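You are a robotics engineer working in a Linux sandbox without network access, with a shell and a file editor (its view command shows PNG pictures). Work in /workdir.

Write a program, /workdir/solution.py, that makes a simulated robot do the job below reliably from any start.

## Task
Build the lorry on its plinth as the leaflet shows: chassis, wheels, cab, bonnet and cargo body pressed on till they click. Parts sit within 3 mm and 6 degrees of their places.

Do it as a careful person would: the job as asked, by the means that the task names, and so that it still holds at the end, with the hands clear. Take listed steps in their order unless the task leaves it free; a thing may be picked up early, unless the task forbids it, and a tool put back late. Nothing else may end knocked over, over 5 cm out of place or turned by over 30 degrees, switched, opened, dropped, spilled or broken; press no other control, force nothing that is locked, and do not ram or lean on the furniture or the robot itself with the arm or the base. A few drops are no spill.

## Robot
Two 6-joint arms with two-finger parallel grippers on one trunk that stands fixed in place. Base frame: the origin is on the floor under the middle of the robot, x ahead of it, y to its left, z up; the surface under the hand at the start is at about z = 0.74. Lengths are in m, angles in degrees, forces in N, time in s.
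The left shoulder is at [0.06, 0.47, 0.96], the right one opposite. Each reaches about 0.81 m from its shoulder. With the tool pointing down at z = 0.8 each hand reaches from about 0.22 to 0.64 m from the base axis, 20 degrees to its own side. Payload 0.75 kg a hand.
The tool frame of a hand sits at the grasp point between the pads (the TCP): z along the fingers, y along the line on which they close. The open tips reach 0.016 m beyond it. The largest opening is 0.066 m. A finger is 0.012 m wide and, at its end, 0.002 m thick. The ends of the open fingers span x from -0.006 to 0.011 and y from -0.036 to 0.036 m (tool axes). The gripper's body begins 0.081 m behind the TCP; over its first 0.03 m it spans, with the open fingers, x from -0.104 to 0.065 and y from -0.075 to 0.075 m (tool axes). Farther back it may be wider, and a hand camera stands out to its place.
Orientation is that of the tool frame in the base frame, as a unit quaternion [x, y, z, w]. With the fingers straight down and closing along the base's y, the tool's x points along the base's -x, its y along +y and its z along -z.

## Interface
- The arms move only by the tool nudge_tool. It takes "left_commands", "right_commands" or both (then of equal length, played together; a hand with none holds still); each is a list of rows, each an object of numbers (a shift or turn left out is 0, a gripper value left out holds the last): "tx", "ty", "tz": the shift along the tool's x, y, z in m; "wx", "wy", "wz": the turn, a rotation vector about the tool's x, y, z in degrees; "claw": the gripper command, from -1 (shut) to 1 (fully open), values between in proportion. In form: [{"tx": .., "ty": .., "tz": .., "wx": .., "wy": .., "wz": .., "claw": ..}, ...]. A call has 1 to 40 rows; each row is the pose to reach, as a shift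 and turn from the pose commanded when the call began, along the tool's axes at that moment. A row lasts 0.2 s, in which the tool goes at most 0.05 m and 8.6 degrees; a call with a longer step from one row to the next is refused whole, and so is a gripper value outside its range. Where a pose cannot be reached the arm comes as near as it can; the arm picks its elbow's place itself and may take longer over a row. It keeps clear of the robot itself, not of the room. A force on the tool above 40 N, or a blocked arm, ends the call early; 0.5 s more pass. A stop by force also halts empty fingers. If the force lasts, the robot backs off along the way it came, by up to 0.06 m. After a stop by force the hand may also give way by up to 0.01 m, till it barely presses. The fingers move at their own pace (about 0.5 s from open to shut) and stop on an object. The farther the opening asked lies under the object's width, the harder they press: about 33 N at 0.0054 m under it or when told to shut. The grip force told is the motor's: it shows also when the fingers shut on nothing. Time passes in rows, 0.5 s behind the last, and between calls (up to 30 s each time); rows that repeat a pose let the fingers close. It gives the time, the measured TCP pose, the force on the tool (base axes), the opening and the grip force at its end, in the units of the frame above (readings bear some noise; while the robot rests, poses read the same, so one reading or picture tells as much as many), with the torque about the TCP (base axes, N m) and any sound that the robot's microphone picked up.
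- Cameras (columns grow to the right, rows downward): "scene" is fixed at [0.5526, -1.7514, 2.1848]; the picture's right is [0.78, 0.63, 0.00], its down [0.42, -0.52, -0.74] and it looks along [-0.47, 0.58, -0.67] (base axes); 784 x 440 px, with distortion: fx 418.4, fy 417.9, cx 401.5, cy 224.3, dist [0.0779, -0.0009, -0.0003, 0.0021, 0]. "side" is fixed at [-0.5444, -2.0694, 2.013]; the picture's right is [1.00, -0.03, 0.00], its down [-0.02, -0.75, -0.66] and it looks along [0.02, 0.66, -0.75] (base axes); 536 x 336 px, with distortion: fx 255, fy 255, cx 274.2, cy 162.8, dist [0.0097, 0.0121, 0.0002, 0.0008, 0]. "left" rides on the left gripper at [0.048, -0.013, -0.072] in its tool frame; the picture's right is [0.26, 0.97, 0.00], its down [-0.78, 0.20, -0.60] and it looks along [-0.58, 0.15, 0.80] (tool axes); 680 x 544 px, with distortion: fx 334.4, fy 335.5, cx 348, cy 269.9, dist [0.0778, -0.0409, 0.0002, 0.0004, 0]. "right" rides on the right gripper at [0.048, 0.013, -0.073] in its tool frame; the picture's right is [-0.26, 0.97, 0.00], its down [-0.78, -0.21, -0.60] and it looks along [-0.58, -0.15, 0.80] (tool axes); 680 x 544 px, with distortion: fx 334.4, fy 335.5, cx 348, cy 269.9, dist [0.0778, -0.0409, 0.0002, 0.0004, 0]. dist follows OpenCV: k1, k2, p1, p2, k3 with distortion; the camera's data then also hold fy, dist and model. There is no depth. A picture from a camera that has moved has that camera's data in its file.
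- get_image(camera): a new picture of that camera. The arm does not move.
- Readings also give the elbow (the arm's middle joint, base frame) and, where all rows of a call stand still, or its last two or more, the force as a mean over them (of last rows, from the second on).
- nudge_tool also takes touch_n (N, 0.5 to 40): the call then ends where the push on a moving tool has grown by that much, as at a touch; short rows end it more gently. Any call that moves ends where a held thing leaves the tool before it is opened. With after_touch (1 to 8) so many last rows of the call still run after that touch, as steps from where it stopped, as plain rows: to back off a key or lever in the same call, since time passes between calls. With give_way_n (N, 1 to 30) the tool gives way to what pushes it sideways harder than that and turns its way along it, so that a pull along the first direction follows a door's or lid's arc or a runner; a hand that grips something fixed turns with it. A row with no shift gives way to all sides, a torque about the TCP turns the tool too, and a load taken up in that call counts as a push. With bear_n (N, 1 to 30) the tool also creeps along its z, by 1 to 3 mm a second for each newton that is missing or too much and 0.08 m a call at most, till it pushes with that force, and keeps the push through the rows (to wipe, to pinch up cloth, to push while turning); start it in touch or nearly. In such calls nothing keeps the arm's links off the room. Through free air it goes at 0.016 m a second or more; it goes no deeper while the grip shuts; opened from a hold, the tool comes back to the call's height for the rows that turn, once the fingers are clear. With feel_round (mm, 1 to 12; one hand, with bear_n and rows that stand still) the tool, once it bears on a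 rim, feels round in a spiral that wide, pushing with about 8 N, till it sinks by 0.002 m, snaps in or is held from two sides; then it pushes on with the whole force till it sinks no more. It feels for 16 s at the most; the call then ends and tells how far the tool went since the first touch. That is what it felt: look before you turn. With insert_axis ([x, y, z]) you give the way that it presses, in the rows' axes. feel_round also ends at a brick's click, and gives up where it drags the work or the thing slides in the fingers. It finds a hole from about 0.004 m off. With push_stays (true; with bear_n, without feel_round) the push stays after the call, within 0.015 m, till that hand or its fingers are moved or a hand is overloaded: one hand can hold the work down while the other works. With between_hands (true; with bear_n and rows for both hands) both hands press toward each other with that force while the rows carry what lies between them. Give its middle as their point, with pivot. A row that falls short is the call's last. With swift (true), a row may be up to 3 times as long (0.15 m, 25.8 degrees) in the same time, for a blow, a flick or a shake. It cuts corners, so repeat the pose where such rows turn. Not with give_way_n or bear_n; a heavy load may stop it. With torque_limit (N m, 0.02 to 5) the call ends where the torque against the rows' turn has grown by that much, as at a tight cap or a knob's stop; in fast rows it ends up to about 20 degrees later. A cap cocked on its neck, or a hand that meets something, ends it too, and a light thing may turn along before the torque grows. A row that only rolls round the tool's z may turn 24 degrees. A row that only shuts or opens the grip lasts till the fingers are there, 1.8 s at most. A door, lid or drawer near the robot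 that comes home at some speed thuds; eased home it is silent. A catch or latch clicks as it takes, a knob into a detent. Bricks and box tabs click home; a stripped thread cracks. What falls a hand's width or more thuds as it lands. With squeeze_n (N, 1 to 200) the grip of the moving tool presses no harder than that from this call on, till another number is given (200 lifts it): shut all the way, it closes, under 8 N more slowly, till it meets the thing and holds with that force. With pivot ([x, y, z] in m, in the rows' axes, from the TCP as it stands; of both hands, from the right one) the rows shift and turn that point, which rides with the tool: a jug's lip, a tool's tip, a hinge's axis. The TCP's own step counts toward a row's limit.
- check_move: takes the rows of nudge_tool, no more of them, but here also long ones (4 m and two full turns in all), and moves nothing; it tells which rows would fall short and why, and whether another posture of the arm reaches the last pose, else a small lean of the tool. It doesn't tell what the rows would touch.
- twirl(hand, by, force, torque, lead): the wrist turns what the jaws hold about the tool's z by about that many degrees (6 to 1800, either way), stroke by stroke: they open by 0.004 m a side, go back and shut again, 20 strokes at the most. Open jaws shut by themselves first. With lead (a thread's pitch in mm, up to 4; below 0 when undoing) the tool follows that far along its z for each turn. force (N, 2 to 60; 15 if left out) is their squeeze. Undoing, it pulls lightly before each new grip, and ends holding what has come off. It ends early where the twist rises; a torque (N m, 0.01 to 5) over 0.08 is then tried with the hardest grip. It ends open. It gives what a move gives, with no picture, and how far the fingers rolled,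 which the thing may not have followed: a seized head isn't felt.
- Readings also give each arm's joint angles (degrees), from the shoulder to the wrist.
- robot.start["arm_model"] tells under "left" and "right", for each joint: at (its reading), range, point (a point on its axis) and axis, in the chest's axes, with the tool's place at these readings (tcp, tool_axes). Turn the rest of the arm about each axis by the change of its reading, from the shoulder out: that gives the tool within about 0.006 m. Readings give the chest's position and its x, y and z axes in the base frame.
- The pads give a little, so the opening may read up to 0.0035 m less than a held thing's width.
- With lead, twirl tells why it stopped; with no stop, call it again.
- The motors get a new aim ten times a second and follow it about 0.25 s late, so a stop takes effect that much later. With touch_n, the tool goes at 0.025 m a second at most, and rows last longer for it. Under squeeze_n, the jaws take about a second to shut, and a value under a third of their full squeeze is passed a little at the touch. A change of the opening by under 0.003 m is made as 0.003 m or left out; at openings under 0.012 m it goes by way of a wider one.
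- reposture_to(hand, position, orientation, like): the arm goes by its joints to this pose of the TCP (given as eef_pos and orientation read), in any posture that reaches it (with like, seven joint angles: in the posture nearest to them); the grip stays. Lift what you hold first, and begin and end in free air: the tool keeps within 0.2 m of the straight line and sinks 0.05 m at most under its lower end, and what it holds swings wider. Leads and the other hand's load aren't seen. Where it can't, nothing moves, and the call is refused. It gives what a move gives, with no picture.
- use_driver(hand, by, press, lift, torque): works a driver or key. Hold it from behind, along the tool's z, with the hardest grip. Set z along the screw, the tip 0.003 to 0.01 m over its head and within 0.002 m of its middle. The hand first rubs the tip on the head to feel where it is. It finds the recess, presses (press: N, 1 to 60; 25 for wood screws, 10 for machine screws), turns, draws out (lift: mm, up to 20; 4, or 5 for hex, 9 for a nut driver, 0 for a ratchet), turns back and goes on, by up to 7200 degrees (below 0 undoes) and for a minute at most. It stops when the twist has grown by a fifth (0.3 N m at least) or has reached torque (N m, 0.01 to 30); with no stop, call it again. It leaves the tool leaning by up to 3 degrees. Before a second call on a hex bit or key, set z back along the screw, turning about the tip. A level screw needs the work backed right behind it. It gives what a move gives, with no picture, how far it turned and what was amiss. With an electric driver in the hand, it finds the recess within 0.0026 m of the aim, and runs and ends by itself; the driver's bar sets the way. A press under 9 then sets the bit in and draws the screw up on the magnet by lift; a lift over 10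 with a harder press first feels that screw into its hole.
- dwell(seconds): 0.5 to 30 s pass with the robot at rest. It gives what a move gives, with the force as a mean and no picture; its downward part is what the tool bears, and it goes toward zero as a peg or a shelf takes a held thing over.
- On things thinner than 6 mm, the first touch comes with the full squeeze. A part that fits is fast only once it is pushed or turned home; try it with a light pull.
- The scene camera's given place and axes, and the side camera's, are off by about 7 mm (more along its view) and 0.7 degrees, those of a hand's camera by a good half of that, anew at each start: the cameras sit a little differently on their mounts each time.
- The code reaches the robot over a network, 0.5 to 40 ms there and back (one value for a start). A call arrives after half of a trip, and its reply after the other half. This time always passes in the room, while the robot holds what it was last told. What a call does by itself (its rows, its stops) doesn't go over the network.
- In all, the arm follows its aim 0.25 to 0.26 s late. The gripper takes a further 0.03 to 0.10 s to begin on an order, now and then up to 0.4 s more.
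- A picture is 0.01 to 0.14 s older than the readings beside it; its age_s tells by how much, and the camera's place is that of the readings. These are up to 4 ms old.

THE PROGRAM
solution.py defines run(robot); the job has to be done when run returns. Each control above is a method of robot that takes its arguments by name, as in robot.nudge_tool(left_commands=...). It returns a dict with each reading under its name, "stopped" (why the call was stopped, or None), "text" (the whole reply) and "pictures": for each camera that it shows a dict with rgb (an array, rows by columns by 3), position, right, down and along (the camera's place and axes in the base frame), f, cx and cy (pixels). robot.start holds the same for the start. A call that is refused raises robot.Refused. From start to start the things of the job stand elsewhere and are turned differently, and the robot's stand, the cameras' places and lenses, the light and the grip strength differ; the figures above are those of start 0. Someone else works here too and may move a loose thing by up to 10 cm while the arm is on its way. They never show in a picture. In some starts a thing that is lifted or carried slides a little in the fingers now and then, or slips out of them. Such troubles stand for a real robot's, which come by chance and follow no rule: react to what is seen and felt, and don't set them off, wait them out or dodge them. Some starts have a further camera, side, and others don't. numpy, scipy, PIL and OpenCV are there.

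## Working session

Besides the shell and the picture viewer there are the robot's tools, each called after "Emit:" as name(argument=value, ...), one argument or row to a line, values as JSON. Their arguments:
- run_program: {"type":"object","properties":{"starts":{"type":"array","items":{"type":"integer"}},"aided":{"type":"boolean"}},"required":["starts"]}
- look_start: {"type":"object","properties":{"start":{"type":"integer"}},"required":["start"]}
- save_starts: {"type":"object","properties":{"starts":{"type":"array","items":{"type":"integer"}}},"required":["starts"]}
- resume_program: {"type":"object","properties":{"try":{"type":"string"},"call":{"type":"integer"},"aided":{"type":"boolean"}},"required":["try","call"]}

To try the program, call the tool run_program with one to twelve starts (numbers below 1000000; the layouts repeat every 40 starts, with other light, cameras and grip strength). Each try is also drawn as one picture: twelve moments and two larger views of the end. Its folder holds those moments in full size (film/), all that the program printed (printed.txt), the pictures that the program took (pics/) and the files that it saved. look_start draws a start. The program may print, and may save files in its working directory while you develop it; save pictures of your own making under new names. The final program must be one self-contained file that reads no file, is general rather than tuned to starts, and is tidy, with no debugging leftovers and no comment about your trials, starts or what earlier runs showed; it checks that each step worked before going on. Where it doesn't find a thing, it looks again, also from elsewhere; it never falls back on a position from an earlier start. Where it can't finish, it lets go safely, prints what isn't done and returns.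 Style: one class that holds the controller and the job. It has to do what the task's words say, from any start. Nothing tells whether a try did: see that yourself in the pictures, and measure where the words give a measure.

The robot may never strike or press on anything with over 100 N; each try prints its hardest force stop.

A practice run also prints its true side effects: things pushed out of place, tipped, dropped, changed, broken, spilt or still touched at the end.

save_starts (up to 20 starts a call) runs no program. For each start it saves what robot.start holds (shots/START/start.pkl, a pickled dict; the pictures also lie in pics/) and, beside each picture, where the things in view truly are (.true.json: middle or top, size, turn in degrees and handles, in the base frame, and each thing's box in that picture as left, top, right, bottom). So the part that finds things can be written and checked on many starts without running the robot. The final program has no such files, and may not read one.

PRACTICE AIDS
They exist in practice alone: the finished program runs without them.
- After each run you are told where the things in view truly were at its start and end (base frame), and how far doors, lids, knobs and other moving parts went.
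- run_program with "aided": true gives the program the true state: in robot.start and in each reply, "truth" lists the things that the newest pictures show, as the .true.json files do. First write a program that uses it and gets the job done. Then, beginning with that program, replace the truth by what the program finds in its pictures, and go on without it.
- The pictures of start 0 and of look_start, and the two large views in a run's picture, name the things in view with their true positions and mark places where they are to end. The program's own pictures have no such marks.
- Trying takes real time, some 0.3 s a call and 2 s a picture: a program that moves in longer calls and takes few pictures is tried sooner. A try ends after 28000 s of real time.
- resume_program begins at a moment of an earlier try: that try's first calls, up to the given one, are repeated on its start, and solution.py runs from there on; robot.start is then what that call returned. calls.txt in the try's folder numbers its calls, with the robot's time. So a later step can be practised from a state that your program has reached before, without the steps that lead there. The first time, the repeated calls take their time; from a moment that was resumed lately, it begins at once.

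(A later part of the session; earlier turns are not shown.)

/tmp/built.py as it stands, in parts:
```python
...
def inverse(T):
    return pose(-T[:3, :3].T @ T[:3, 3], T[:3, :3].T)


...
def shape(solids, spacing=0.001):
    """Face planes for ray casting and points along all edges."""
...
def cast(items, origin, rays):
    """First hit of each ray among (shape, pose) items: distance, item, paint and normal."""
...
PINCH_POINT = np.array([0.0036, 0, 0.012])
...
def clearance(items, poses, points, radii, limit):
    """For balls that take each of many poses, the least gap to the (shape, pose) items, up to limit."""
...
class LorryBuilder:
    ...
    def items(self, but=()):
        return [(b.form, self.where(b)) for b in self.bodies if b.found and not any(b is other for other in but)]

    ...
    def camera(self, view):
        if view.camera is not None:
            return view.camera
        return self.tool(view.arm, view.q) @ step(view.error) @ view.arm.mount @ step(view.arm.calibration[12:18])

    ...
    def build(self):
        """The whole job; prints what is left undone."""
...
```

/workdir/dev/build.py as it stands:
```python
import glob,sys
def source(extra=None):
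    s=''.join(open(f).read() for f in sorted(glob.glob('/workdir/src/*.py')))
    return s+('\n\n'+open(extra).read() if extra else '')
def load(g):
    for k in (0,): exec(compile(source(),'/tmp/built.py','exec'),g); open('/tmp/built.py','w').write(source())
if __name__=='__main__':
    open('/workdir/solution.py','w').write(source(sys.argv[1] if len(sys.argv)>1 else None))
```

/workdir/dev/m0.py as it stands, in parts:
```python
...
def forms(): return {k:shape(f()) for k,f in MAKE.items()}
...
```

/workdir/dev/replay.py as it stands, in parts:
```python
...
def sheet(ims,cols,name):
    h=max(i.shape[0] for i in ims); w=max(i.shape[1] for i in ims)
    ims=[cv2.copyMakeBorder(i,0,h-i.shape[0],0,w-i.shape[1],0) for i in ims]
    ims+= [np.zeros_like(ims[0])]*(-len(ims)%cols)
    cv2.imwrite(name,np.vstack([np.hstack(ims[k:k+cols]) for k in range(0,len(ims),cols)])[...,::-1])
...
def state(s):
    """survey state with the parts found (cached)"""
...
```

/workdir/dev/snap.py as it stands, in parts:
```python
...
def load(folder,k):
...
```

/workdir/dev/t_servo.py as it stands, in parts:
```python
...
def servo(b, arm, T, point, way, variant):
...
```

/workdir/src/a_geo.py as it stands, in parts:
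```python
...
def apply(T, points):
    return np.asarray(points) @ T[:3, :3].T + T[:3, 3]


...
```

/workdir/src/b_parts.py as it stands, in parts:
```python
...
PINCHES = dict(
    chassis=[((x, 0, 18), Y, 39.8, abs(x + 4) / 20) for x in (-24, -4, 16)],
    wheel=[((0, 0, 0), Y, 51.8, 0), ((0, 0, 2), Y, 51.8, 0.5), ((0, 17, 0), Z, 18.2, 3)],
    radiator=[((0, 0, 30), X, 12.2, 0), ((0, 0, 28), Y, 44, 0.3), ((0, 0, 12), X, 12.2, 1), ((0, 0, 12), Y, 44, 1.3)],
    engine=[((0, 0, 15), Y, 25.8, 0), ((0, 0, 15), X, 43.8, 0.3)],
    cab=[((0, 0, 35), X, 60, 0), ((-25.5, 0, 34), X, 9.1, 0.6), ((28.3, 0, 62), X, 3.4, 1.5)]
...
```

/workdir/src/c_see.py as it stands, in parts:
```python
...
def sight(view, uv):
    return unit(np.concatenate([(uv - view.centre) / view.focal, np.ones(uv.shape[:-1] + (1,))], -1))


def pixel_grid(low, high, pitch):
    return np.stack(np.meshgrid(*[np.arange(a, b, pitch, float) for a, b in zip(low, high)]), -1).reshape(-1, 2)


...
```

View /tmp/ov.png

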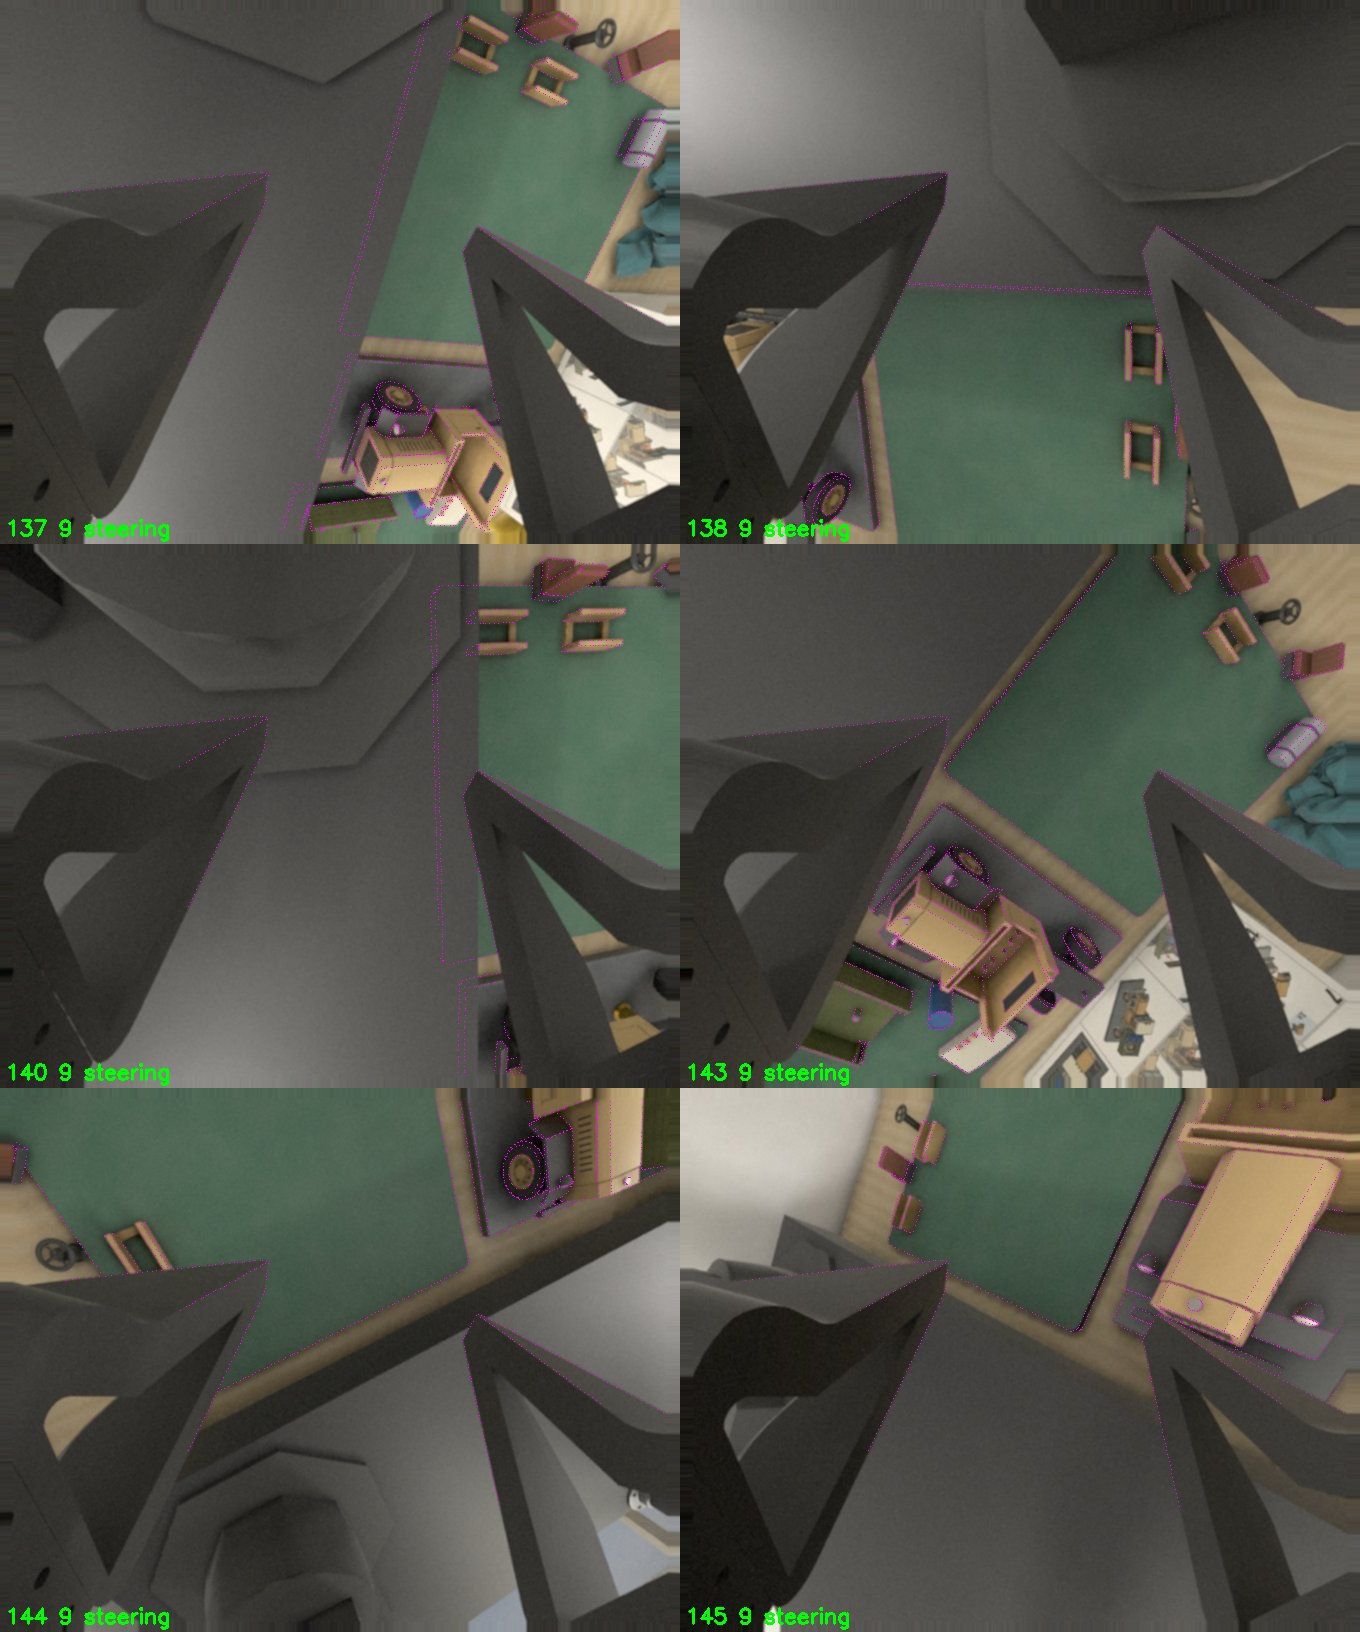

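```bash
cd /workdir && cat > /tmp/p6.py <<'EOF'
from snap import *
ims=[]
for k in (137,138,140,143,144,145):
    b,arm,view,tag=load('035_start68',k)
    uv=pixel_grid((0,0),view.size,1)
    hit=cast([(b.platform[0],inverse(b.camera(view)))],np.zeros(3),sight(view,uv))
    im=(255*np.clip(view.rgb/255,0,1)**0.7).astype(np.uint8); m=(hit.item>=0).reshape(im.shape[:2])
    im[m,0]=np.minimum(im[m,0]+70.0,255); ims.append(cv2.resize(im,None,fx=.7,fy=.7,interpolation=cv2.INTER_AREA))
sheet(ims,3,'/tmp/ov.png')
EOF
dev/py /tmp/p6.py; cat src/c_see.py
```

```text
# ---------------------------------------------------------------- pictures

def tones(rgb):
    """Log brightness and two log colour ratios."""
    return np.log(np.asarray(rgb, np.float32) + 8) @ np.float32([[1 / 3, 1, -0.5], [1 / 3, -1, -0.5], [1 / 3, 0, 1]])


def develop(picture):
    """A picture freed of lens distortion, with its gradients and tones."""
    K = np.array([[picture['f'], 0, picture['cx']], [0, picture['fy'], picture['cy']], [0, 0, 1.0]])
    size = picture['rgb'].shape[1::-1]
    maps = cv2.initUndistortRectifyMap(K, np.array(picture['dist'], float), None, K, size, cv2.CV_32FC1)
    rgb = cv2.remap(picture['rgb'].astype(np.float32), *maps, cv2.INTER_CUBIC, borderMode=cv2.BORDER_REPLICATE)
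    rgb = cv2.GaussianBlur(np.maximum(rgb, 0), (0, 0), 0.6)
    opponent = rgb @ np.float32([[1 / 3, 1.2, -0.5], [1 / 3, -1.2, -0.5], [1 / 3, 0, 1]])
    inside = (maps[0] > 3) & (maps[0] < size[0] - 4) & (maps[1] > 3) & (maps[1] < size[1] - 4)
    return Record(rgb=rgb, tones=tones(rgb), focal=K.diagonal()[:2], centre=K[:2, 2], size=size, usable=inside,
                  dx=cv2.Sobel(opponent, -1, 1, 0, scale=1 / 8), dy=cv2.Sobel(opponent, -1, 0, 1, scale=1 / 8),
                  cast=np.zeros(3, np.float32))


def pixels(view, points):
    """Where points given in the camera's axes show."""
    return points[..., :2] / np.maximum(points[..., 2:], 1e-4) * view.focal + view.centre


def sight(view, uv):
    return unit(np.concatenate([(uv - view.centre) / view.focal, np.ones(uv.shape[:-1] + (1,))], -1))


def pixel_grid(low, high, pitch):
    return np.stack(np.meshgrid(*[np.arange(a, b, pitch, float) for a, b in zip(low, high)]), -1).reshape(-1, 2)


def usable(view, uv):
    u, v = np.clip(np.rint(uv[..., 0]), 0, view.size[0] - 1), np.clip(np.rint(uv[..., 1]), 0, view.size[1] - 1)
    return view.usable[v.astype(int), u.astype(int)]


def sample(image, uv):
    grid = uv.reshape(len(uv), -1, 2).astype(np.float32)
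    values = cv2.remap(image, grid, None, cv2.INTER_LINEAR, borderMode=cv2.BORDER_REPLICATE)
    return values.reshape(uv.shape[:-1] + (-1,))


def outline(view, items, chosen, pitch=4.0):
    """Points on the visible edges of the chosen items, all posed in the camera's axes, and the paints beside them."""
    found = []
    for index in chosen:
        form, T = items[index]
        eye = form.points + T[:3, 3] @ T[:3, :3]
        facing = (form.faces @ eye[..., None])[..., 0] < 0
        sharp = (form.faces[:, 0] * form.faces[:, 1]).sum(1) < 0.88
        k = np.flatnonzero((facing[:, 0] != facing[:, 1]) | facing[:, 0] & sharp)
        points = apply(T, form.points[k])
        uv = pixels(view, points)
        along = pixels(view, points + form.tangents[k] @ T[:3, :3].T * form.lengths[k, None]) - uv
        keep = (points[:, 2] > 0.02) & usable(view, uv) & (form.lottery[k] * pitch < np.linalg.norm(along, axis=1))
        found.append((np.full(keep.sum(), index), k[keep], points[keep], uv[keep], unit(along[keep, ::-1] * [1, -1])))
    item, k, points, uv, normal = map(np.concatenate, zip(*found))
    hit = cast(items, np.zeros(3), sight(view, np.concatenate([uv, uv - 1.4 * normal, uv + 1.4 * normal])))
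    t, paint, facet = hit.t.reshape(3, -1), hit.paint.reshape(3, -1)[1:], hit.normal.reshape(3, -1, 3)[1:]
    distance = np.linalg.norm(points, axis=1)
    differs = (paint[0] != paint[1]) | ((facet[0] * facet[1]).sum(1) < 0.85) | (np.abs(t[1] - t[2]) > 0.008)
    own = hit.item.reshape(3, -1)[1:] == item
    covered = (t[1:] < distance - 0.004) & (~own | (t[1:] < distance - 0.03))
    keep = (t[0] > distance - 0.0004) & differs & own.any(0) & ~covered.any(0)
    return Record(item=item[keep], index=k[keep], points=points[keep], uv=uv[keep], normal=normal[keep],
                  paint=paint.T[keep], own=own.T[keep])


def likeness(view, seen, paint, beside):
    """How well tones at an edge fit a paint, from 0 to 1, for all shade and blur; paint -1 stands for anything."""
    bleed = (TONES[beside] - TONES[paint]) * (beside >= 0)[..., None]
    error = (seen - view.cast - TONES[paint] - 0.2 * bleed) / np.hypot(SPREADS[paint], 0.25 * bleed)
    error[..., 0] = np.maximum(error[..., 0], 0.65 * error[..., 0])
    return np.where(paint < 0, 0.5, (1 + (error * error).sum(-1) / 6) ** -3)


def edge_candidates(view, edges, reach):
    """For each edge point the best few picture edges along its normal: their offsets and merits."""
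    offsets = np.arange(-reach - 1, reach + 1.1)
    normal, tangent = edges.normal[:, None], edges.normal[:, None, ::-1] * [1, -1]
    line = edges.uv[:, None] + offsets[:, None] * normal
    dx, dy = (sum(sample(g, line + s * tangent) for s in (-1.3, 0, 1.3)) / 3 for g in (view.dx, view.dy))
    across = np.linalg.norm(dx * normal[..., :1] + dy * normal[..., 1:], axis=2)
    along = np.linalg.norm(dx * tangent[..., :1] + dy * tangent[..., 1:], axis=2)
    before, here, after = across[:, :-2], across[:, 1:-1], across[:, 2:]
    where = offsets[1:-1] + 0.5 * (before - after) / np.minimum(before - 2 * here + after, -1e-6)
    line = line[:, 1:-1]
    peaks = (here > before) & (here >= after) & usable(view, line)
    merit = peaks * here ** 2 / (here ** 2 + 5 + 12 * along[:, 1:-1] ** 2)
    for side in (0, 1):
        seen = sample(view.tones, line + (4 * side - 2) * normal)
        merit = merit * (0.15 + 0.85 * likeness(view, seen, *edges.paint.T[[side, 1 - side], :, None]))
    best = np.argsort(-merit, axis=1)[:, :2 + reach // 4]
    return np.clip(np.take_along_axis(where, best, 1), -99, 99), np.take_along_axis(merit, best, 1)


def edge_rates(view, edges):
    """How far each edge point moves along its normal, in pixels, for a small motion in the camera's axes."""
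    n, p = edges.normal * view.focal, edges.points
    pull = np.c_[n, -(n * p[:, :2]).sum(1) / p[:, 2]] / p[:, 2:]
    return np.c_[pull, np.cross(p, pull)]


def assign(offsets, merits, expected, blur):
    """Soft choice among the candidates: the offset to aim at and the trust in it."""
    weights = merits * np.exp(-0.5 * ((offsets - expected[:, None]) / np.reshape(blur, (-1, 1))) ** 2)
    total = weights.sum(1)
    return (weights * offsets).sum(1) / (total + 1e-12), total / (total + 0.1)


def plausibility(view, paint, strictness=1.0):
    """The log likelihood of a paint at every other pixel."""
    error = (view.tones[::2, ::2].reshape(-1, 3) - view.cast - TONES[paint]) / SPREADS[paint]
    error *= np.float32([1, strictness, strictness])
    return -3 * np.log1p((error * error).sum(-1) / 6)


def evidence(view, form):
    """For a shape's paints, maps of how much better they explain the picture than the known backdrop does."""
    maps = np.zeros((len(PAINTS),) + view.usable[::2, ::2].shape, np.float32)
    for paint in set(form.paints):
        maps[paint] = (np.clip(plausibility(view, paint) - view.backdrop, -3, 2) * view.open).reshape(maps.shape[1:])
    return maps * view.usable[::2, ::2]


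def support(view, maps, camera, form, middles, turns, count=None):
    """The evidence, in pixels, that a shape has its middle at each of many points with the given turns."""
    eyes = np.einsum('hi,hij->hj', camera[:3, 3] - middles, turns)
    aspect = (eyes @ DIRECTIONS.T).argmax(1)
    points = form.aspects.points[aspect, :count] @ np.float32(np.swapaxes(turns, 1, 2) @ camera[:3, :3])
    points += np.float32(apply(inverse(camera), middles))[:, None]
    depth, (focal, middle) = np.maximum(points[..., 2], 0.01), np.float32([view.focal, view.centre + 1]) / 2
    u, v = (np.clip(points[..., k] / depth * focal[k] + middle[k], 0, maps.shape[2 - k] - 1).astype(int)
            for k in (0, 1))
    areas = form.aspects.areas[aspect] * view.focal.prod() / (eyes ** 2).sum(1)
    return maps[form.aspects.paints[aspect, :count], v, u].mean(1) * areas


def coverage(view, maps, form, T):
    """The evidence, in pixels, for a shape posed in the camera's axes."""
    uv = pixels(view, apply(T, np.vstack(form.corners))) / 2
    low, high = (np.clip(corner, 0, maps.shape[:0:-1]).astype(int) for corner in (uv.min(0), uv.max(0) + 1))
    pitch = 1 + int(max(high - low) / 100)
    grid = pixel_grid(low, high, pitch).astype(int)
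    paint = cast([(form, T)], np.zeros(3), sight(view, 2 * grid)).paint
    return 4 * pitch ** 2 * maps[paint, grid[:, 1], grid[:, 0]][paint >= 0].sum()


def distinct(kind, size, middles, turns, count):
    """The indices of the first few poses that differ clearly from those before them."""
    axes = turns[:, :, 2] if kind in ROUND else turns.reshape(-1, 9) / np.sqrt(2)
    kept, left = [], np.arange(len(middles))
    while len(left) and len(kept) < count:
        kept.append(left[0])
        apart = np.linalg.norm(axes[left] - axes[left[0]], axis=1)
        if kind in REVERSIBLE:
            apart = np.minimum(apart, np.linalg.norm(axes[left] - axes[left[0]] * np.tile([-1, -1, 1], 3), axis=1))
        left = left[(apart > 0.6) | (np.linalg.norm(middles[left] - middles[left[0]], axis=1) > 0.015 + 0.15 * size)]
    return kept
```

View /tmp/ov.png

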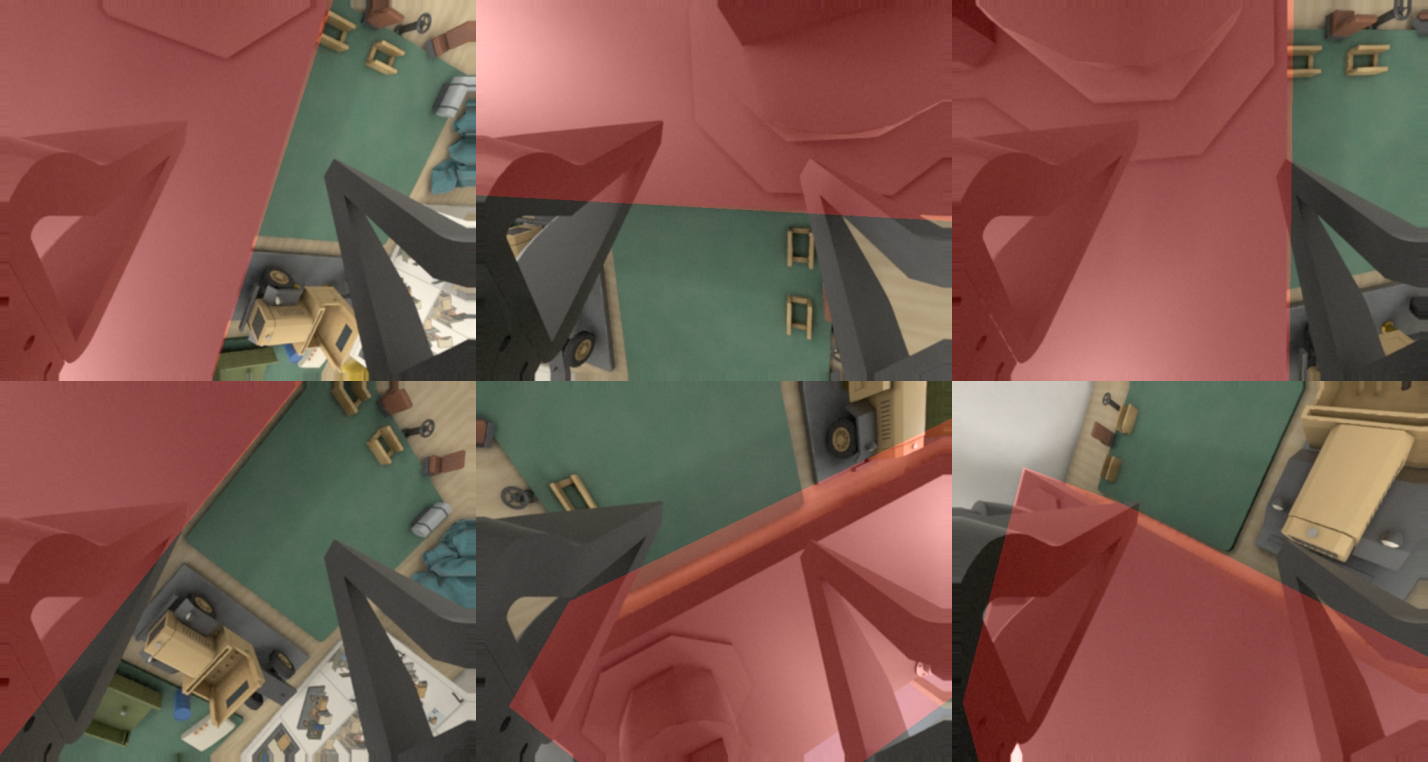

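```bash
cd /workdir && awk '/11 seat: result/{f=1} f{print} /12 windscreen: result/{exit}' runs/035_start61/log.txt | grep -v "^  #" | cut -c1-330 | sed -e 's/ left:.*//' | head -70
```

```text
 1481 11 seat: result [0.4 0.  1.6] score 0.52 click False 
        truth: est-true rel. plinth [-0.4 -1.1  0.1] tilt 0 (plinth [ 7.8 -0.1  0.5])
 1481 12 windscreen: plan right 1.2 regrasp False hands 0 [-0.   7.9 38.7] [ 114.9 -114.9   22.9]
  look [202] tool [-1.2  1.1  0.8] plinth [ 0.  0. -0.] righ:0.69/417 wind:0.57/385 drum:0.60/230 tail:0.71/159
  look [203] tool [-0.2  0.2 -0.3] plinth [-0.  0. -0.] righ:0.72/438 wind:0.64/362 roof:0.76/44 drum:0.54/142 tail:0.70/159
  look [204] tool [0.1 0.3 0.2] plinth [-0.  0. -0.] righ:0.72/465 wind:0.62/388 drum:0.47/72 tail:0.66/155
  look [205] tool [ 1.1  0.3 -1.3] plinth [0.6 0.6 0.1] hand [-0.1  0.6 -0.9  2.7  0.9  0.7]
  look [206, 207] tool [-0.2 -0.4 -0.2] plinth [-0.5 -0.2  0.1] hand [ 0.1 -0.2  1.3 -0.  -0.3  0.1]
  look [208, 209] tool [0.1 0.1 0. ] plinth [-0.  -0.1  0. ] hand [ 0.1 -0.  -0.   0.   0.   0. ]
 1529 12 windscreen: before [-1.2 -0.6 14.3] [-0.4  0.3  0.3]
        truth: est-true rel. plinth [-0.7 -0.  -0.6] tilt 3 (plinth [7.8 0.3 0.5])
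  creep e10 n19 (left/aside/press) 14.3/1.5/0 13.9/1.1/-3 13.5/1.1/0 13.1/0.8/-0 13.0/0.6/0 13.0/1.1/3 13.0/1.1/2 13.0/1.1/2 12.9/1.1/1 12.9/1.1/0 13.0/1.1/1 13.0/1.0/1 13.0/0.9/1 13.0/0.8/1 13.0/0.7/1 12.9/0.7/3 13.1/0.8/5 13.1/0.8/5 13.1/0.9/5
  look [210, 211] tool [-0.  -0.3 -0.2] plinth [ 0.  -0.1 -0. ] hand [ 0.2 -0.  -0.2 -0.  -0.2  0.1]
 1546 12 windscreen: crept [-0.1 -0.6 13.4] [-0.6  0.2  0.2]
        truth: est-true rel. plinth [-0.7 -0.2 -0.5] tilt 3 (plinth [7.8 0.2 0.5])
  look [212, 213] tool [-0.   0.2 -0.2] plinth [ 0. -0.  0.] hand [-0.1 -0.   0.3  0.1  0.1  0. ]
  look [214, 215] tool [ 0.1  0.1 -0.3] plinth [-0. -0. -0.] hand [-0. -0.  0. -0.  0.  0.]
 1553 12 windscreen: before [-0.4  0.3 14.2] [-0.6 -0.   0.4]
        truth: est-true rel. plinth [-1.3 -0.1 -0.7] tilt 3 (plinth [7.8 0.2 0.5])
  creep e10 n19 (left/aside/press) 14.3/0.2/0 14.1/0.2/-1 13.4/0.2/0 13.5/0.2/1 13.5/0.3/2 13.5/0.4/2 13.7/1.5/2 13.5/1.6/0 13.5/1.5/-1 13.2/1.1/-2 13.2/0.8/-3 13.2/0.8/-3 13.4/0.4/-2 13.3/0.8/1 13.3/1.0/1 13.3/1.0/0 13.3/1.0/0 13.3/0.9/-0 13.2/0.9/-0
  look [216, 217] tool [-0.2 -0.1 -0.1] plinth [ 0. -0. -0.] hand [ 0.3 -0.  -0.2 -0.  -0.4  0. ]
 1569 12 windscreen: crept [-0.1 -0.4 13.3] [-0.7 -0.3  0.3]
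        truth: est-true rel. plinth [-0.5 -0.4 -0.6] tilt 2 (plinth [7.8 0.1 0.5])
  look [218, 219] tool [ 0.2  0.2 -0.2] plinth [-0.  0. -0.] hand [ 0.1 -0.  -0.  -0.1 -0.  -0. ]
  look [220, 221] tool [-0.1  0.  -0. ] plinth [ 0. -0.  0.] hand [ 0. -0. -0. -0.  0. -0.]
 1576 12 windscreen: before [ 0.1  0.6 13.7] [-0.5 -0.2  0.4]
        truth: est-true rel. plinth [-0.8 -0.3 -0.2] tilt 3 (plinth [7.8 0.1 0.5])
  creep e10 n17 (left/aside/press) 13.7/0.9/0 13.7/0.8/1 13.6/0.8/1 13.6/0.8/2 13.7/0.8/3 13.7/0.8/3 13.7/0.8/3 13.8/1.0/4 13.6/1.2/4 13.4/1.1/1 13.4/0.6/-0 13.9/0.6/2 13.9/0.7/4 13.9/1.1/4 13.9/1.2/3 13.8/1.2/2 13.8/1.0/1
  look [222, 223] tool [-0.1 -0.1  0.1] plinth [0. 0. 0.] hand [-0.   0.   0.1  0.1 -0.2  0. ]
 1591 12 windscreen: crept [-0.3 -0.6 13.5] [-0.9 -0.3  0.5]
        truth: est-true rel. plinth [-1.3 -0.2 -0.5] tilt 2 (plinth [7.9 0.1 0.5])
  look [224, 225] tool [ 0.3 -0.1 -0.3] plinth [-0. -0. -0.] hand [-0.1 -0.   0.1  0.1  0.   0. ]
 1595 12 windscreen: SETBACK RuntimeError('the windscreen does not go down') 
    at attempt><lambda>>fit>insert>lower>fail
  look [226] tool [ 0.1 -0.   0. ] plinth [0. 0. 0.] hand [-1.9 -0.2  0.1 -0.4  5.   0.6] wind:0.62/222
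  creep e0 n33 (left/aside/press) 4.5/1.0/0 3.8/1.4/1 3.8/1.1/1 3.7/1.0/1 3.7/0.9/1 3.2/1.2/2 2.7/1.0/0 2.3/1.0/0 1.9/1.0/0 1.8/0.8/1 1.8/0.7/1 2.0/0.8/2 1.9/0.8/2 1.7/0.5/1 1.6/0.5/2 -0.2/1.1/0 -1.1/1.2/0
  look [227] tool [-0.3 -0.  -0.2] plinth [ 0. -0.  0.] wind:0.56/331
  look [228] tool [-2.3 -2.1  1.2] plinth [ 0.  0. -0.] righ:0.63/436 drum:0.58/138
  look [229] tool [0.6 1.4 1. ] plinth [ 1.2 -0.3 -0. ] righ:0.73/709 plin:0.63/239 roof:0.61/113 drum:0.64/93 drum:0.67/182 whee:0.68/150 tail:0.64/84
  look [230] tool [ 2.5 -2.   0.7] plinth [0.  0.1 0. ] righ:0.74/665 drum:0.71/79
 1683 12 windscreen: judge windscreen found True sure True at [ 463.2 -501.2  758.8] up [ 0.  0. 10.] | 1691(c1366 s0.62 n904) -34(c-157 s0.09 n170) -35(c-326 s0.12 n205) -66(c-9 s0.13 n409) 
 1683 12 windscreen: plan right 0.8 regrasp False hands 0 [ 0.  -7.9 38.7] [-114.9 -114.9  -22.9]
  look [231] tool [-0.3 -0.   0. ] plinth [0. 0. 0.] wind:0.60/384
  look [232] tool [-0.  0.  0.] plinth [0. 0. 0.] wind:0.58/422
  look [233] tool [-0.5 -0.4 -0.2] plinth [ 0. -0. -0.] wind:0.54/444
  look [234] tool [ 0.8 -0.3 -0.9] plinth [-0.9  0.5 -0.1] hand [-0.2  0.1 -0.5  0.2 -0.  -0.1]
  look [235, 236] tool [-0.3  0.2 -0.5] plinth [-0.1 -0.1  0. ] hand [ 0.1 -0.  -0.1 -0.  -0.6  0. ]
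  look [237, 238] tool [0.7 0.3 0.2] plinth [ 0.  -0.1  0. ] hand [ 0.   0.  -0.   0.  -0.1 -0. ]
 1728 12 windscreen: before [ 0.1  0.2 14.5] [ 0.  0. -0.]
        truth: est-true rel. plinth [ 0.3 -1.2 -0.4] tilt 0 (plinth [8.1 0.3 0.5])
  creep e10 n25 (left/aside/press) 13.8/1.0/0 13.2/0.3/-0 13.0/0.6/0 13.1/0.7/1 13.0/0.7/1 12.8/0.7/1 12.7/0.6/1 12.8/1.3/2 11.8/0.6/0 11.6/0.5/1 9.6/0.3/0 8.5/0.3/0 7.3/0.3/0 6.9/0.0/0 4.7/0.3/0 3.8/0.2/0 2.5/0.3/0 2.3/0.4/2 0.4/0.4/1 0.2/0.4/2 -0.4/0.3/1 -0.4/0.6/1 -0.4/0.7/1 -0.6/0.7/1 -0.5/0.9/2
  look [239, 240] tool [ 0.2 -0.2 -0.1] plinth [-0.1  0.  -0. ] hand [ 0.1  0.  -0.2  0.1 -0.1 -0.2]
 1749 12 windscreen: crept [ 0.5  0.4 -0.2] [-0.2  0.   0.2]
        truth: est-true rel. plinth [-0.3 -0.9 -0.1] tilt 0 (plinth [8.  0.3 0.5])
  look [241, 242] tool [ 0.1  0.3 -0.6] plinth [-0. -0.  0.]
 1756 12 windscreen: result [ 0.  -0.1  0.2] score 0.64 click False 
```

```bash
cd /workdir && grep -n -B14 -A14 "heard: pop" runs/035_start63/log.txt | cut -c1-330 | sed -e 's/ left:.*//'
```

```text
599-  look [187] tool [ 0.7  0.5 -1.8] plinth [-0.1 -0.1 -0. ] hand [-0.6 -0.1 -0.2 -0.2 -0.2  0.3]
600-  #999 nudge_ r n2 [0. 0. 0.] F[ 1.  -0.2  0.1] w66.0 g0 
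601-  #1000 nudge_ r n22 [-98.7 442.7 158.9] F[-0.7 -1.1  1. ] w66.0 g0 
602-  look [188, 189] tool [ 0.  -0.  -0.1] plinth [-0.  0. -0.] hand [ 0.1 -0.3 -0.2 -0.4 -0.  -0.3]
603-  #1004 nudge_ l n4 [-4.5  0.7 12.4] F[ 0.3  1.7 -0.4] w24.8 g33 
604-  #1005 nudge_ l n3 [ 0.2  0.2 -0.2] F[ 1.6 -2.  -0.4] w24.8 g33 
605-  look [190, 191] tool [-0.2  0.2 -0.1] plinth [ 0. -0.  0.] hand [ 0.  -0.1  0.  -0.1  0.  -0.1]
606- 1413 10 seat: before [ 1.   4.4 66.8] [-0.4  0.1  0.1]
607-        truth: est-true rel. plinth [ 0.1 -0.1 -0.3] tilt 0 (plinth [ 6.7 -5.5  0.4])
608-  creep e50 n46 (left/aside/press) 52.1/0.3/0 50.6/0.7/1 49.6/0.3/0 47.3/0.2/0 46.0/0.6/0 41.1/0.4/0 35.5/0.9/0 33.1/0.2/2 27.0/0.3/0 22.8/0.6/2 18.6/0.5/1 14.9/0.2/0 11.0/0.6/0 6.8/0.2/0 2.3/0.7/0 -1.4/0.7/1
609-  look [192, 193] tool [-0.5  0.3 -0.4] plinth [ 0.1 -0.1  0. ] hand [-0.  -0.1  0.  -0.1  0.1  0. ]
610- 1449 10 seat: crept [ 0.8  5.3 12. ] [-0.2  0.3  0.2]
611-        truth: est-true rel. plinth [ 0.   0.9 -0.1] tilt 0 (plinth [ 6.8 -5.6  0.4])
612-  #1059 nudge_ l n3 [ 1.5  4.6 -8.6] F[-3.7  7.6 -0.2] w24.8 g33 
613:  #1060 nudge_ l n3 [-0.3  0.5 -0.2] F[ 0.9  0.1 -1. ] w24.8 g33 heard: pop
614-  look [194, 195] tool [ 0.2  0.3 -0.3] plinth [-0. -0.  0.] hand [ 0.  -0.1 -0.  -0.1 -0.   0. ]
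615- 1454 10 seat: before [-0.7  0.8 11.1] [-1.2 -0.8 -0.8]
616-        truth: est-true rel. plinth [0.1 0.4 0.5] tilt 0 (plinth [ 6.7 -5.6  0.4])
617-  #1064 nudge_ l n3 [ 1.3  1.  -1.2] F[-1.8  2.3 -1.4] w24.8 g33 
618-  creep e9 n20 (left/aside/press) 12.1/0.9/0 11.9/0.9/1 11.5/0.7/1 10.6/0.8/0 10.3/0.6/-0 9.2/0.1/0 7.9/0.2/0 7.2/0.7/0 6.7/0.9/0 6.5/0.9/-1 6.3/0.8/-0 5.8/0.8/0 4.5/0.4/0 4.3/0.4/2 2.3/0.4/1 0.8/0.4/0 0.7/0.6/2 0.6/0.8/2 0.6/0.8/4 0.5/0.9/4
619-  look [196, 197] tool [-0.2  0.4 -0.4] plinth [ 0.3 -0.   0. ] hand [ 0.  -0.   0.  -0.  -0.2  0. ]
620- 1473 10 seat: crept [ 0.1 -0.3  0.7] [-0.2 -0.1 -1. ]
621-        truth: est-true rel. plinth [-0.8  0.1 -0.1] tilt 2 (plinth [ 7.  -5.6  0.4])
622-  #1089 nudge_ l n2 [0. 0. 0.] F[ 0.6 -0.6  1.7] w28.7 g0 
623-  #1090 nudge_ l n6 [  3.9  -0.8 -53.4] F[ 0.9 -2.9  0.4] w28.7 g0 
624-  look [198, 199] tool [ 0.9 -0.1 -0.2] plinth [-0.5  0.1 -0.1]
625-  #1094 nudge_ l n39 [  42.2 -413.6  -97.1] F[-1.5  0.1  0.4] w28.7 g0 
626-  #1095 nudge_ r n22 [ 183.7  340.3 -285.2] F[ 1.8 -0.2  0.8] w66.0 g0 
627- 1492 10 seat: result [0.5 0.5 1.7] score 0.56 click False 
```

```bash
cd /workdir && cat > /tmp/p7.py <<'EOF'
import pickle,glob,sys
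import numpy as np
np.set_printoptions(precision=1,suppress=True,linewidth=250)
tot=0; stalls=[]
for d in sorted(glob.glob('/workdir/runs/03[345]_start*')):
    f=open(d+'/servo.pkl','rb')
    while True:
        try: tag,n,t=pickle.load(f)
        except Exception: break
        tot+=1
        if len(t)<8: continue
        # longest run without progress, with low press
        s=t[:,4]; k=np.flatnonzero((s>=9)&(np.r_[s[1:],0]<=1))
        for j in k:
            seg=t[int(j-s[j]+1):j+1]
            if np.median(seg[:,2])<2.5: stalls.append((d[-11:],tag,n,'left %.1f'%t[j,0],'stuck %d'%s[j],'press med %.1f max %.1f'%(np.median(seg[:,2]),seg[:,2].max()),'aside %.1f'%np.median(seg[:,1]),'END' if j==len(t)-1 else ''))
print(tot,len(stalls))
for s in stalls: print(*s)
EOF
dev/py /tmp/p7.py | tail -120
```

```text
456 28
033_start40 7 cab 745 left 5.0 stuck 9 press med 1.8 max 3.7 aside 0.7 
033_start40 11 seat 1362 left 8.4 stuck 12 press med 0.5 max 2.1 aside 1.1 
033_start40 11 seat 1362 left 6.5 stuck 38 press med 0.7 max 5.0 aside 1.6 
033_start40 11 seat 1498 left 9.4 stuck 15 press med -1.8 max -0.3 aside 1.4 
033_start40 11 seat 1592 left 9.6 stuck 10 press med 0.4 max 1.0 aside 1.1 
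033_start40 11 seat 1877 left 9.5 stuck 10 press med -0.2 max 1.5 aside 1.3 
033_start40 11 seat 1877 left 6.1 stuck 40 press med 0.6 max 5.2 aside 2.0 
033_start40 11 seat 1918 left 13.3 stuck 11 press med -0.4 max -0.2 aside 1.5 
033_start40 11 seat 1918 left 13.1 stuck 16 press med -0.6 max 0.4 aside 1.6 END
033_start40 11 seat 1959 left 13.2 stuck 12 press med -2.0 max -0.1 aside 2.2 
033_start40 11 seat 1959 left 13.1 stuck 16 press med -0.1 max 1.5 aside 2.3 END
033_start40 12 windscreen 2276 left 12.9 stuck 16 press med 2.2 max 6.0 aside 0.8 END
033_start40 13 roof 2406 left 5.3 stuck 27 press med 1.6 max 4.4 aside 0.6 
033_start40 17 drum 2791 left 10.1 stuck 12 press med 2.3 max 4.0 aside 0.5 
033_start55 7 cab 719 left 4.8 stuck 12 press med 0.6 max 3.7 aside 1.0 
033_start55 10 seat 1147 left 10.5 stuck 25 press med 1.5 max 4.5 aside 0.9 
033_start55 19 tailgate 1953 left 17.4 stuck 11 press med 1.7 max 3.8 aside 1.5 
033_start56 5 radiator 583 left 6.9 stuck 9 press med 0.6 max 2.7 aside 0.5 
033_start56 10 seat 963 left 1.8 stuck 16 press med -0.1 max 3.2 aside 1.1 END
034_start15 7 cab 257 left 8.6 stuck 9 press med -0.4 max 0.5 aside 1.0 
034_start15 7 cab 257 left 4.5 stuck 24 press med 1.9 max 5.1 aside 0.4 
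034_start20 17 drum 356 left 2.0 stuck 16 press med -0.6 max 1.6 aside 1.0 END
035_start61 12 windscreen 1188 left 13.1 stuck 16 press med 1.0 max 4.7 aside 0.9 END
035_start61 12 windscreen 1218 left 13.2 stuck 16 press med 0.3 max 2.4 aside 0.9 END
035_start61 12 windscreen 1298 left 1.6 stuck 13 press med 1.1 max 2.4 aside 0.8 
035_start61 17 drum 1798 left 10.5 stuck 9 press med 0.0 max 0.9 aside 0.5 
035_start68 9 steering 954 left 13.1 stuck 9 press med -0.0 max 1.2 aside 1.4 
035_start68 16 drum 1611 left 11.4 stuck 9 press med 2.4 max 3.4 aside 1.7 
```

```bash
cd /workdir && cat dev/rerun.py; cat > /tmp/p8.py <<'EOF'
import pickle,glob,sys
import build; build.load(globals())
np.set_printoptions(precision=2,suppress=True,linewidth=250)
def show(folder,a,b):
    calls=pickle.load(open(f'/workdir/runs/{folder}/calls.pkl','rb')); last=None
    for n,name,k,r in calls:
        if a<=n<=b and name=='nudge_tool':
            h='left' if 'left_commands' in k else 'right'; row=k[h+'_commands'][-1]
            R=Rotation.from_quat(r[h+'_orientation']).as_matrix(); p=np.array(r[h+'_eef_pos']); q=np.delete(r[h+'_joint angles'],2)
            if last is None: last=p; print(q,p)
            print(n,len(k[h+'_commands']),'shift',R@[row[x]*1e3 for x in('tx','ty','tz')],'moved',(p-last)*1e3,'q',q,'F',np.array(r[h+'_force'])); last=p
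show('035_start61',1198,1218); show('033_start40',1900,1918)
EOF
dev/py /tmp/p8.py
```

```text
"""exact offline replay of a dev run: dev/py rerun.py folder hookfile  (hookfile defines hook(b), run before build)"""
import sys,os,glob,pickle
folder='/workdir/runs/'+sys.argv[1]
exec(compile(open(folder+'/solution.py').read(),folder+'/solution.py','exec'))
calls=pickle.load(open(folder+'/calls.pkl','rb'))
files=sorted((p for p in glob.glob(folder+'/pics/*.png') if '/000_' not in p),key=lambda p:int(os.path.basename(p).split('_')[0]))
vf=open(folder+'/views.pkl','rb')
class Replay:
    Refused=KeyError
    def __init__(s): s.k=s.p=0; s.dev=0
    def get_image(s,camera):
        name,pic,snap,tag=pickle.load(vf); assert name==camera
        pic['rgb']=cv2.imread(files[s.p])[...,::-1].copy(); s.p+=1
        return {'pictures':{camera:pic},'text':''}
    def __getattr__(s,name):
        def call(**k):
            if s.k>=len(calls): raise SystemExit
            n,nm,kk,r=calls[s.k]; s.k+=1
            assert nm==name,(n,nm,name)
            for h in('left_commands','right_commands'):
                if h in kk:
                    d=max(abs(kk[h][-1][a]-k[h][-1][a]) for a in('tx','ty','tz'))
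                    if d>max(s.dev*2,2e-4): s.dev=d; print('DEVIATES',n,d,flush=True)
            return r
        return call
import json
r=Replay(); st=dict(calls[0][3]); 
s0=int(sys.argv[1].split('start')[1])%40
st=pickle.load(open(f'/workdir/shots/{s0}/start.pkl','rb')) if not os.path.exists(folder+'/start.pkl') else pickle.load(open(folder+'/start.pkl','rb'))
r.start=st
os.makedirs('/tmp/re_'+sys.argv[1],exist_ok=True); os.chdir('/tmp/re_'+sys.argv[1])
cv2.imwrite=lambda *a:None
b=Dev(r); exec(open(sys.argv[2]).read())
try: b.build()
except (SystemExit,SystemError): pass
[ 60.   42.1  62.2  11.6  57.5 142.3] [0.33 0.07 0.88]
1199 1 shift [ -0.54  -1.95 -10.39] moved [0. 0. 0.] q [ 60.   42.1  62.2  11.6  57.5 142.3] F [0.8 2.1 1. ]
1200 1 shift [0.21 1.4  0.42] moved [ 0.   0.  -0.2] q [ 59.9  42.1  62.2  11.6  57.4 142.3] F [-2.1 -1.4  0. ]
1201 1 shift [ 0.02  0.18 -0.79] moved [ 0.   0.  -0.6] q [ 59.9  42.2  62.2  11.6  57.5 142.3] F [-2.9 -4.4  0.2]
1202 1 shift [ 0.32  0.06 -0.79] moved [0.1 0.1 0. ] q [ 59.9  42.2  62.2  11.6  57.4 142.3] F [-2.4 -4.6  1.1]
1203 1 shift [ 0.13  0.13 -0.84] moved [0.  0.1 0. ] q [ 59.9  42.2  62.1  11.6  57.4 142.3] F [-2.3 -3.6  1.6]
1204 1 shift [ 0.    0.18 -0.8 ] moved [0.1 0.1 0. ] q [ 59.9  42.2  62.1  11.6  57.4 142.3] F [-2.8 -3.6  2. ]
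1205 1 shift [-1.81 -1.2   0.68] moved [0.1 1.  0.2] q [ 59.9  42.2  62.2  11.7  57.  142.3] F [1.5 1.7 6.8]
1206 1 shift [ 0.37 -0.67  1.4 ] moved [-0.2  0.1 -0.2] q [ 60.   42.2  62.3  11.8  56.9 142.3] F [1.4 3.8 9.4]
1207 1 shift [ 2.93 -0.8   1.46] moved [-0.2  0.   0. ] q [ 59.9  42.2  62.3  11.8  57.  142.2] F [-1.3 -0.6  4.1]
1208 1 shift [0.31 0.01 0.94] moved [ 0.1 -0.3 -0.3] q [ 59.9  42.2  62.2  11.9  57.2 142.2] F [-1.6 -1.5  3.2]
1209 1 shift [ 0.15 -0.1   1.01] moved [ 0.  -0.3  0. ] q [ 59.9  42.2  62.2  11.9  57.3 142.2] F [-1.4  0.3  1.5]
1210 1 shift [-0.78 -1.2  -0.37] moved [ 0.4 -0.2  0. ] q [ 59.8  42.2  62.2  11.9  57.3 142. ] F [0.1 3.5 2.8]
1211 1 shift [-0.66  0.27 -0.34] moved [-0.3 -0.2  0.2] q [ 59.8  42.2  62.3  12.   57.3 142. ] F [2.7 4.6 5.1]
1212 1 shift [-0.82  0.79 -3.06] moved [ 0.2  0.2 -0.1] q [ 59.8  42.2  62.3  12.   57.1 142. ] F [1.1 3.3 7.1]
1213 1 shift [-0.44  0.05 -0.07] moved [0.1 0.2 0. ] q [ 59.8  42.1  62.4  12.   57.  142. ] F [0.7 3.4 8.4]
1214 1 shift [-0.2  -0.08  0.29] moved [-0.1  0.   0. ] q [ 59.8  42.1  62.4  12.   57.  142. ] F [1.1 3.8 7.4]
1215 1 shift [-0.17 -0.07  0.12] moved [0. 0. 0.] q [ 59.9  42.1  62.4  12.   57.  142. ] F [1.4 3.4 6.6]
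1216 1 shift [ 0.07 -0.25  0.24] moved [-0.1  0.   0. ] q [ 59.9  42.1  62.5  12.   57.  142. ] F [1.3 2.7 7.1]
1217 1 shift [ 0.1  -0.23  0.04] moved [-0.1 -0.1 -0.1] q [ 59.9  42.   62.6  12.   56.8 142. ] F [1.5 4.6 8.9]
1218 1 shift [0. 0. 0.] moved [0. 0. 0.] q [ 59.9  42.   62.6  12.   56.8 142. ] F [2.1 3.3 7.9]
[ 58.3  22.  106.4 -47.   39.9  93.1] [0.39 0.12 0.87]
1900 1 shift [ 0.01 -0.01 -0.07] moved [0. 0. 0.] q [ 58.3  22.  106.4 -47.   39.9  93.1] F [-6.3 -0.7  4.9]
1901 1 shift [-0.04 -0.06  0.18] moved [ 0.  -0.1 -0.1] q [ 58.3  22.  106.4 -47.   39.8  93.1] F [-6.5 -0.4  4.5]
1902 1 shift [-0.08 -0.01  0.44] moved [0.1 0.  0. ] q [ 58.3  22.  106.4 -47.   39.8  93.1] F [-7.  -0.6  5.4]
1903 1 shift [-0.04  0.14  0.26] moved [-0.1  0.1  0. ] q [ 58.3  22.  106.4 -47.   39.8  93.1] F [-5.9 -1.8  6.7]
1904 1 shift [-0.11  0.11 -0.23] moved [ 0.   0.  -0.1] q [ 58.3  22.  106.4 -47.   39.8  93.1] F [-5.5 -2.5  6.8]
1905 1 shift [-0.02  0.02 -0.21] moved [0. 0. 0.] q [ 58.3  22.  106.4 -47.   39.8  93.1] F [-5.4 -2.6  5.9]
1906 1 shift [-0.02  0.02 -0.15] moved [0. 0. 0.] q [ 58.3  22.  106.4 -47.   39.8  93.1] F [-5.1 -2.5  5.3]
1907 1 shift [-0.05  0.05 -0.09] moved [0. 0. 0.] q [ 58.3  22.  106.4 -47.   39.7  93.1] F [-6.  -2.5  7.1]
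1908 1 shift [-0.1   0.09 -0.26] moved [0. 0. 0.] q [ 58.2  22.  106.4 -47.   39.7  93.1] F [-5.1 -3.   5.9]
1909 1 shift [-0.02  0.01  0.24] moved [0. 0. 0.] q [ 58.2  22.  106.4 -47.   39.7  93.1] F [-6.1 -3.6  5.3]
1910 1 shift [-0.08  0.07 -0.46] moved [ 0.  -0.1  0. ] q [ 58.2  22.  106.4 -47.   39.7  93.1] F [-5.  -1.8  5.7]
1911 1 shift [-0.21  0.07  1.25] moved [0.  0.1 0. ] q [ 58.2  22.  106.5 -47.   39.7  93.1] F [-5.5 -2.3  5.9]
1912 1 shift [-0.11  0.19  0.04] moved [0. 0. 0.] q [ 58.2  22.  106.5 -47.   39.7  93.1] F [-5.7 -2.6  6.1]
1913 1 shift [-0.05  0.03  0.04] moved [0. 0. 0.] q [ 58.2  22.  106.5 -47.   39.7  93.1] F [-5.6 -1.9  5.6]
1914 1 shift [-0.05  0.03 -0.09] moved [0. 0. 0.] q [ 58.2  22.  106.5 -47.   39.7  93.1] F [-5.8 -2.3  5.2]
1915 1 shift [-0.04  0.03 -0.09] moved [0. 0. 0.] q [ 58.2  22.  106.5 -47.   39.6  93.1] F [-4.9 -2.8  6. ]
1916 1 shift [-0.12  0.08 -0.05] moved [0. 0. 0.] q [ 58.2  22.  106.5 -47.   39.6  93.1] F [-5.3 -2.3  5.4]
1917 1 shift [ 0.03 -0.02  0.14] moved [0. 0. 0.] q [ 58.2  22.  106.5 -47.   39.6  93.1] F [-5.7 -3.   6.1]
1918 1 shift [0. 0. 0.] moved [0. 0. 0.] q [ 58.2  22.  106.5 -47.   39.6  93.1] F [-5.5 -3.5  5.3]
```

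```bash
cd /workdir && grep -n "^def clearance" -A24 src/a_geo.py; cat > /tmp/p9.py <<'EOF'
from replay import *
b=state(11)
PAD=np.array([[x,0,z] for x in (0.0006,0.0036,0.0066) for z in (0.0137,0.0115,0.009)])
for kind in PINCHES:
    form=b.forms[kind]; g=form.grasps; keep=np.ones(len(g.tools),bool)
    for w in set(g.widths):
        k=g.widths==w
        for s in (1,-1): keep[k]&=clearance([(form,np.eye(4))],g.tools[k],PAD+Y*s*(w/2-0.0005),0.0,0.002)<0
    lost={}
    for T in g.tools[~keep]: lost.setdefault(tuple(np.round(apply(T,PINCH_POINT)*1e3,1)),[]).append(np.round(T[:3,2],2).tolist())
    print(kind,len(keep),(~keep).sum(),{k:len(v) for k,v in lost.items()})
    if kind=='seat': print(lost)
EOF
dev/py /tmp/p9.py
```

```text
chassis 142 0 {}
wheel 288 0 {}
radiator 384 0 {}
engine 192 0 {}
cab 480 0 {}
bonnet 80 0 {}
steering 196 36 {(np.float64(0.0), np.float64(0.0), np.float64(35.5)): 36}
seat 444 10 {(np.float64(2.4), np.float64(0.0), np.float64(34.0)): 10}
{(np.float64(2.4), np.float64(0.0), np.float64(34.0)): [[0.97, 0.0, 0.26], [0.99, 0.0, 0.13], [1.0, 0.0, 0.0], [0.99, 0.0, -0.13], [0.97, 0.0, -0.26], [0.97, 0.0, 0.26], [0.99, 0.0, 0.13], [1.0, 0.0, 0.0], [0.99, 0.0, -0.13], [0.97, 0.0, -0.26]]}
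windscreen 672 0 {}
roof 288 0 {}
tank 576 0 {}
cargo 302 0 {}
drum 384 0 {}
tailgate 672 0 {}
```

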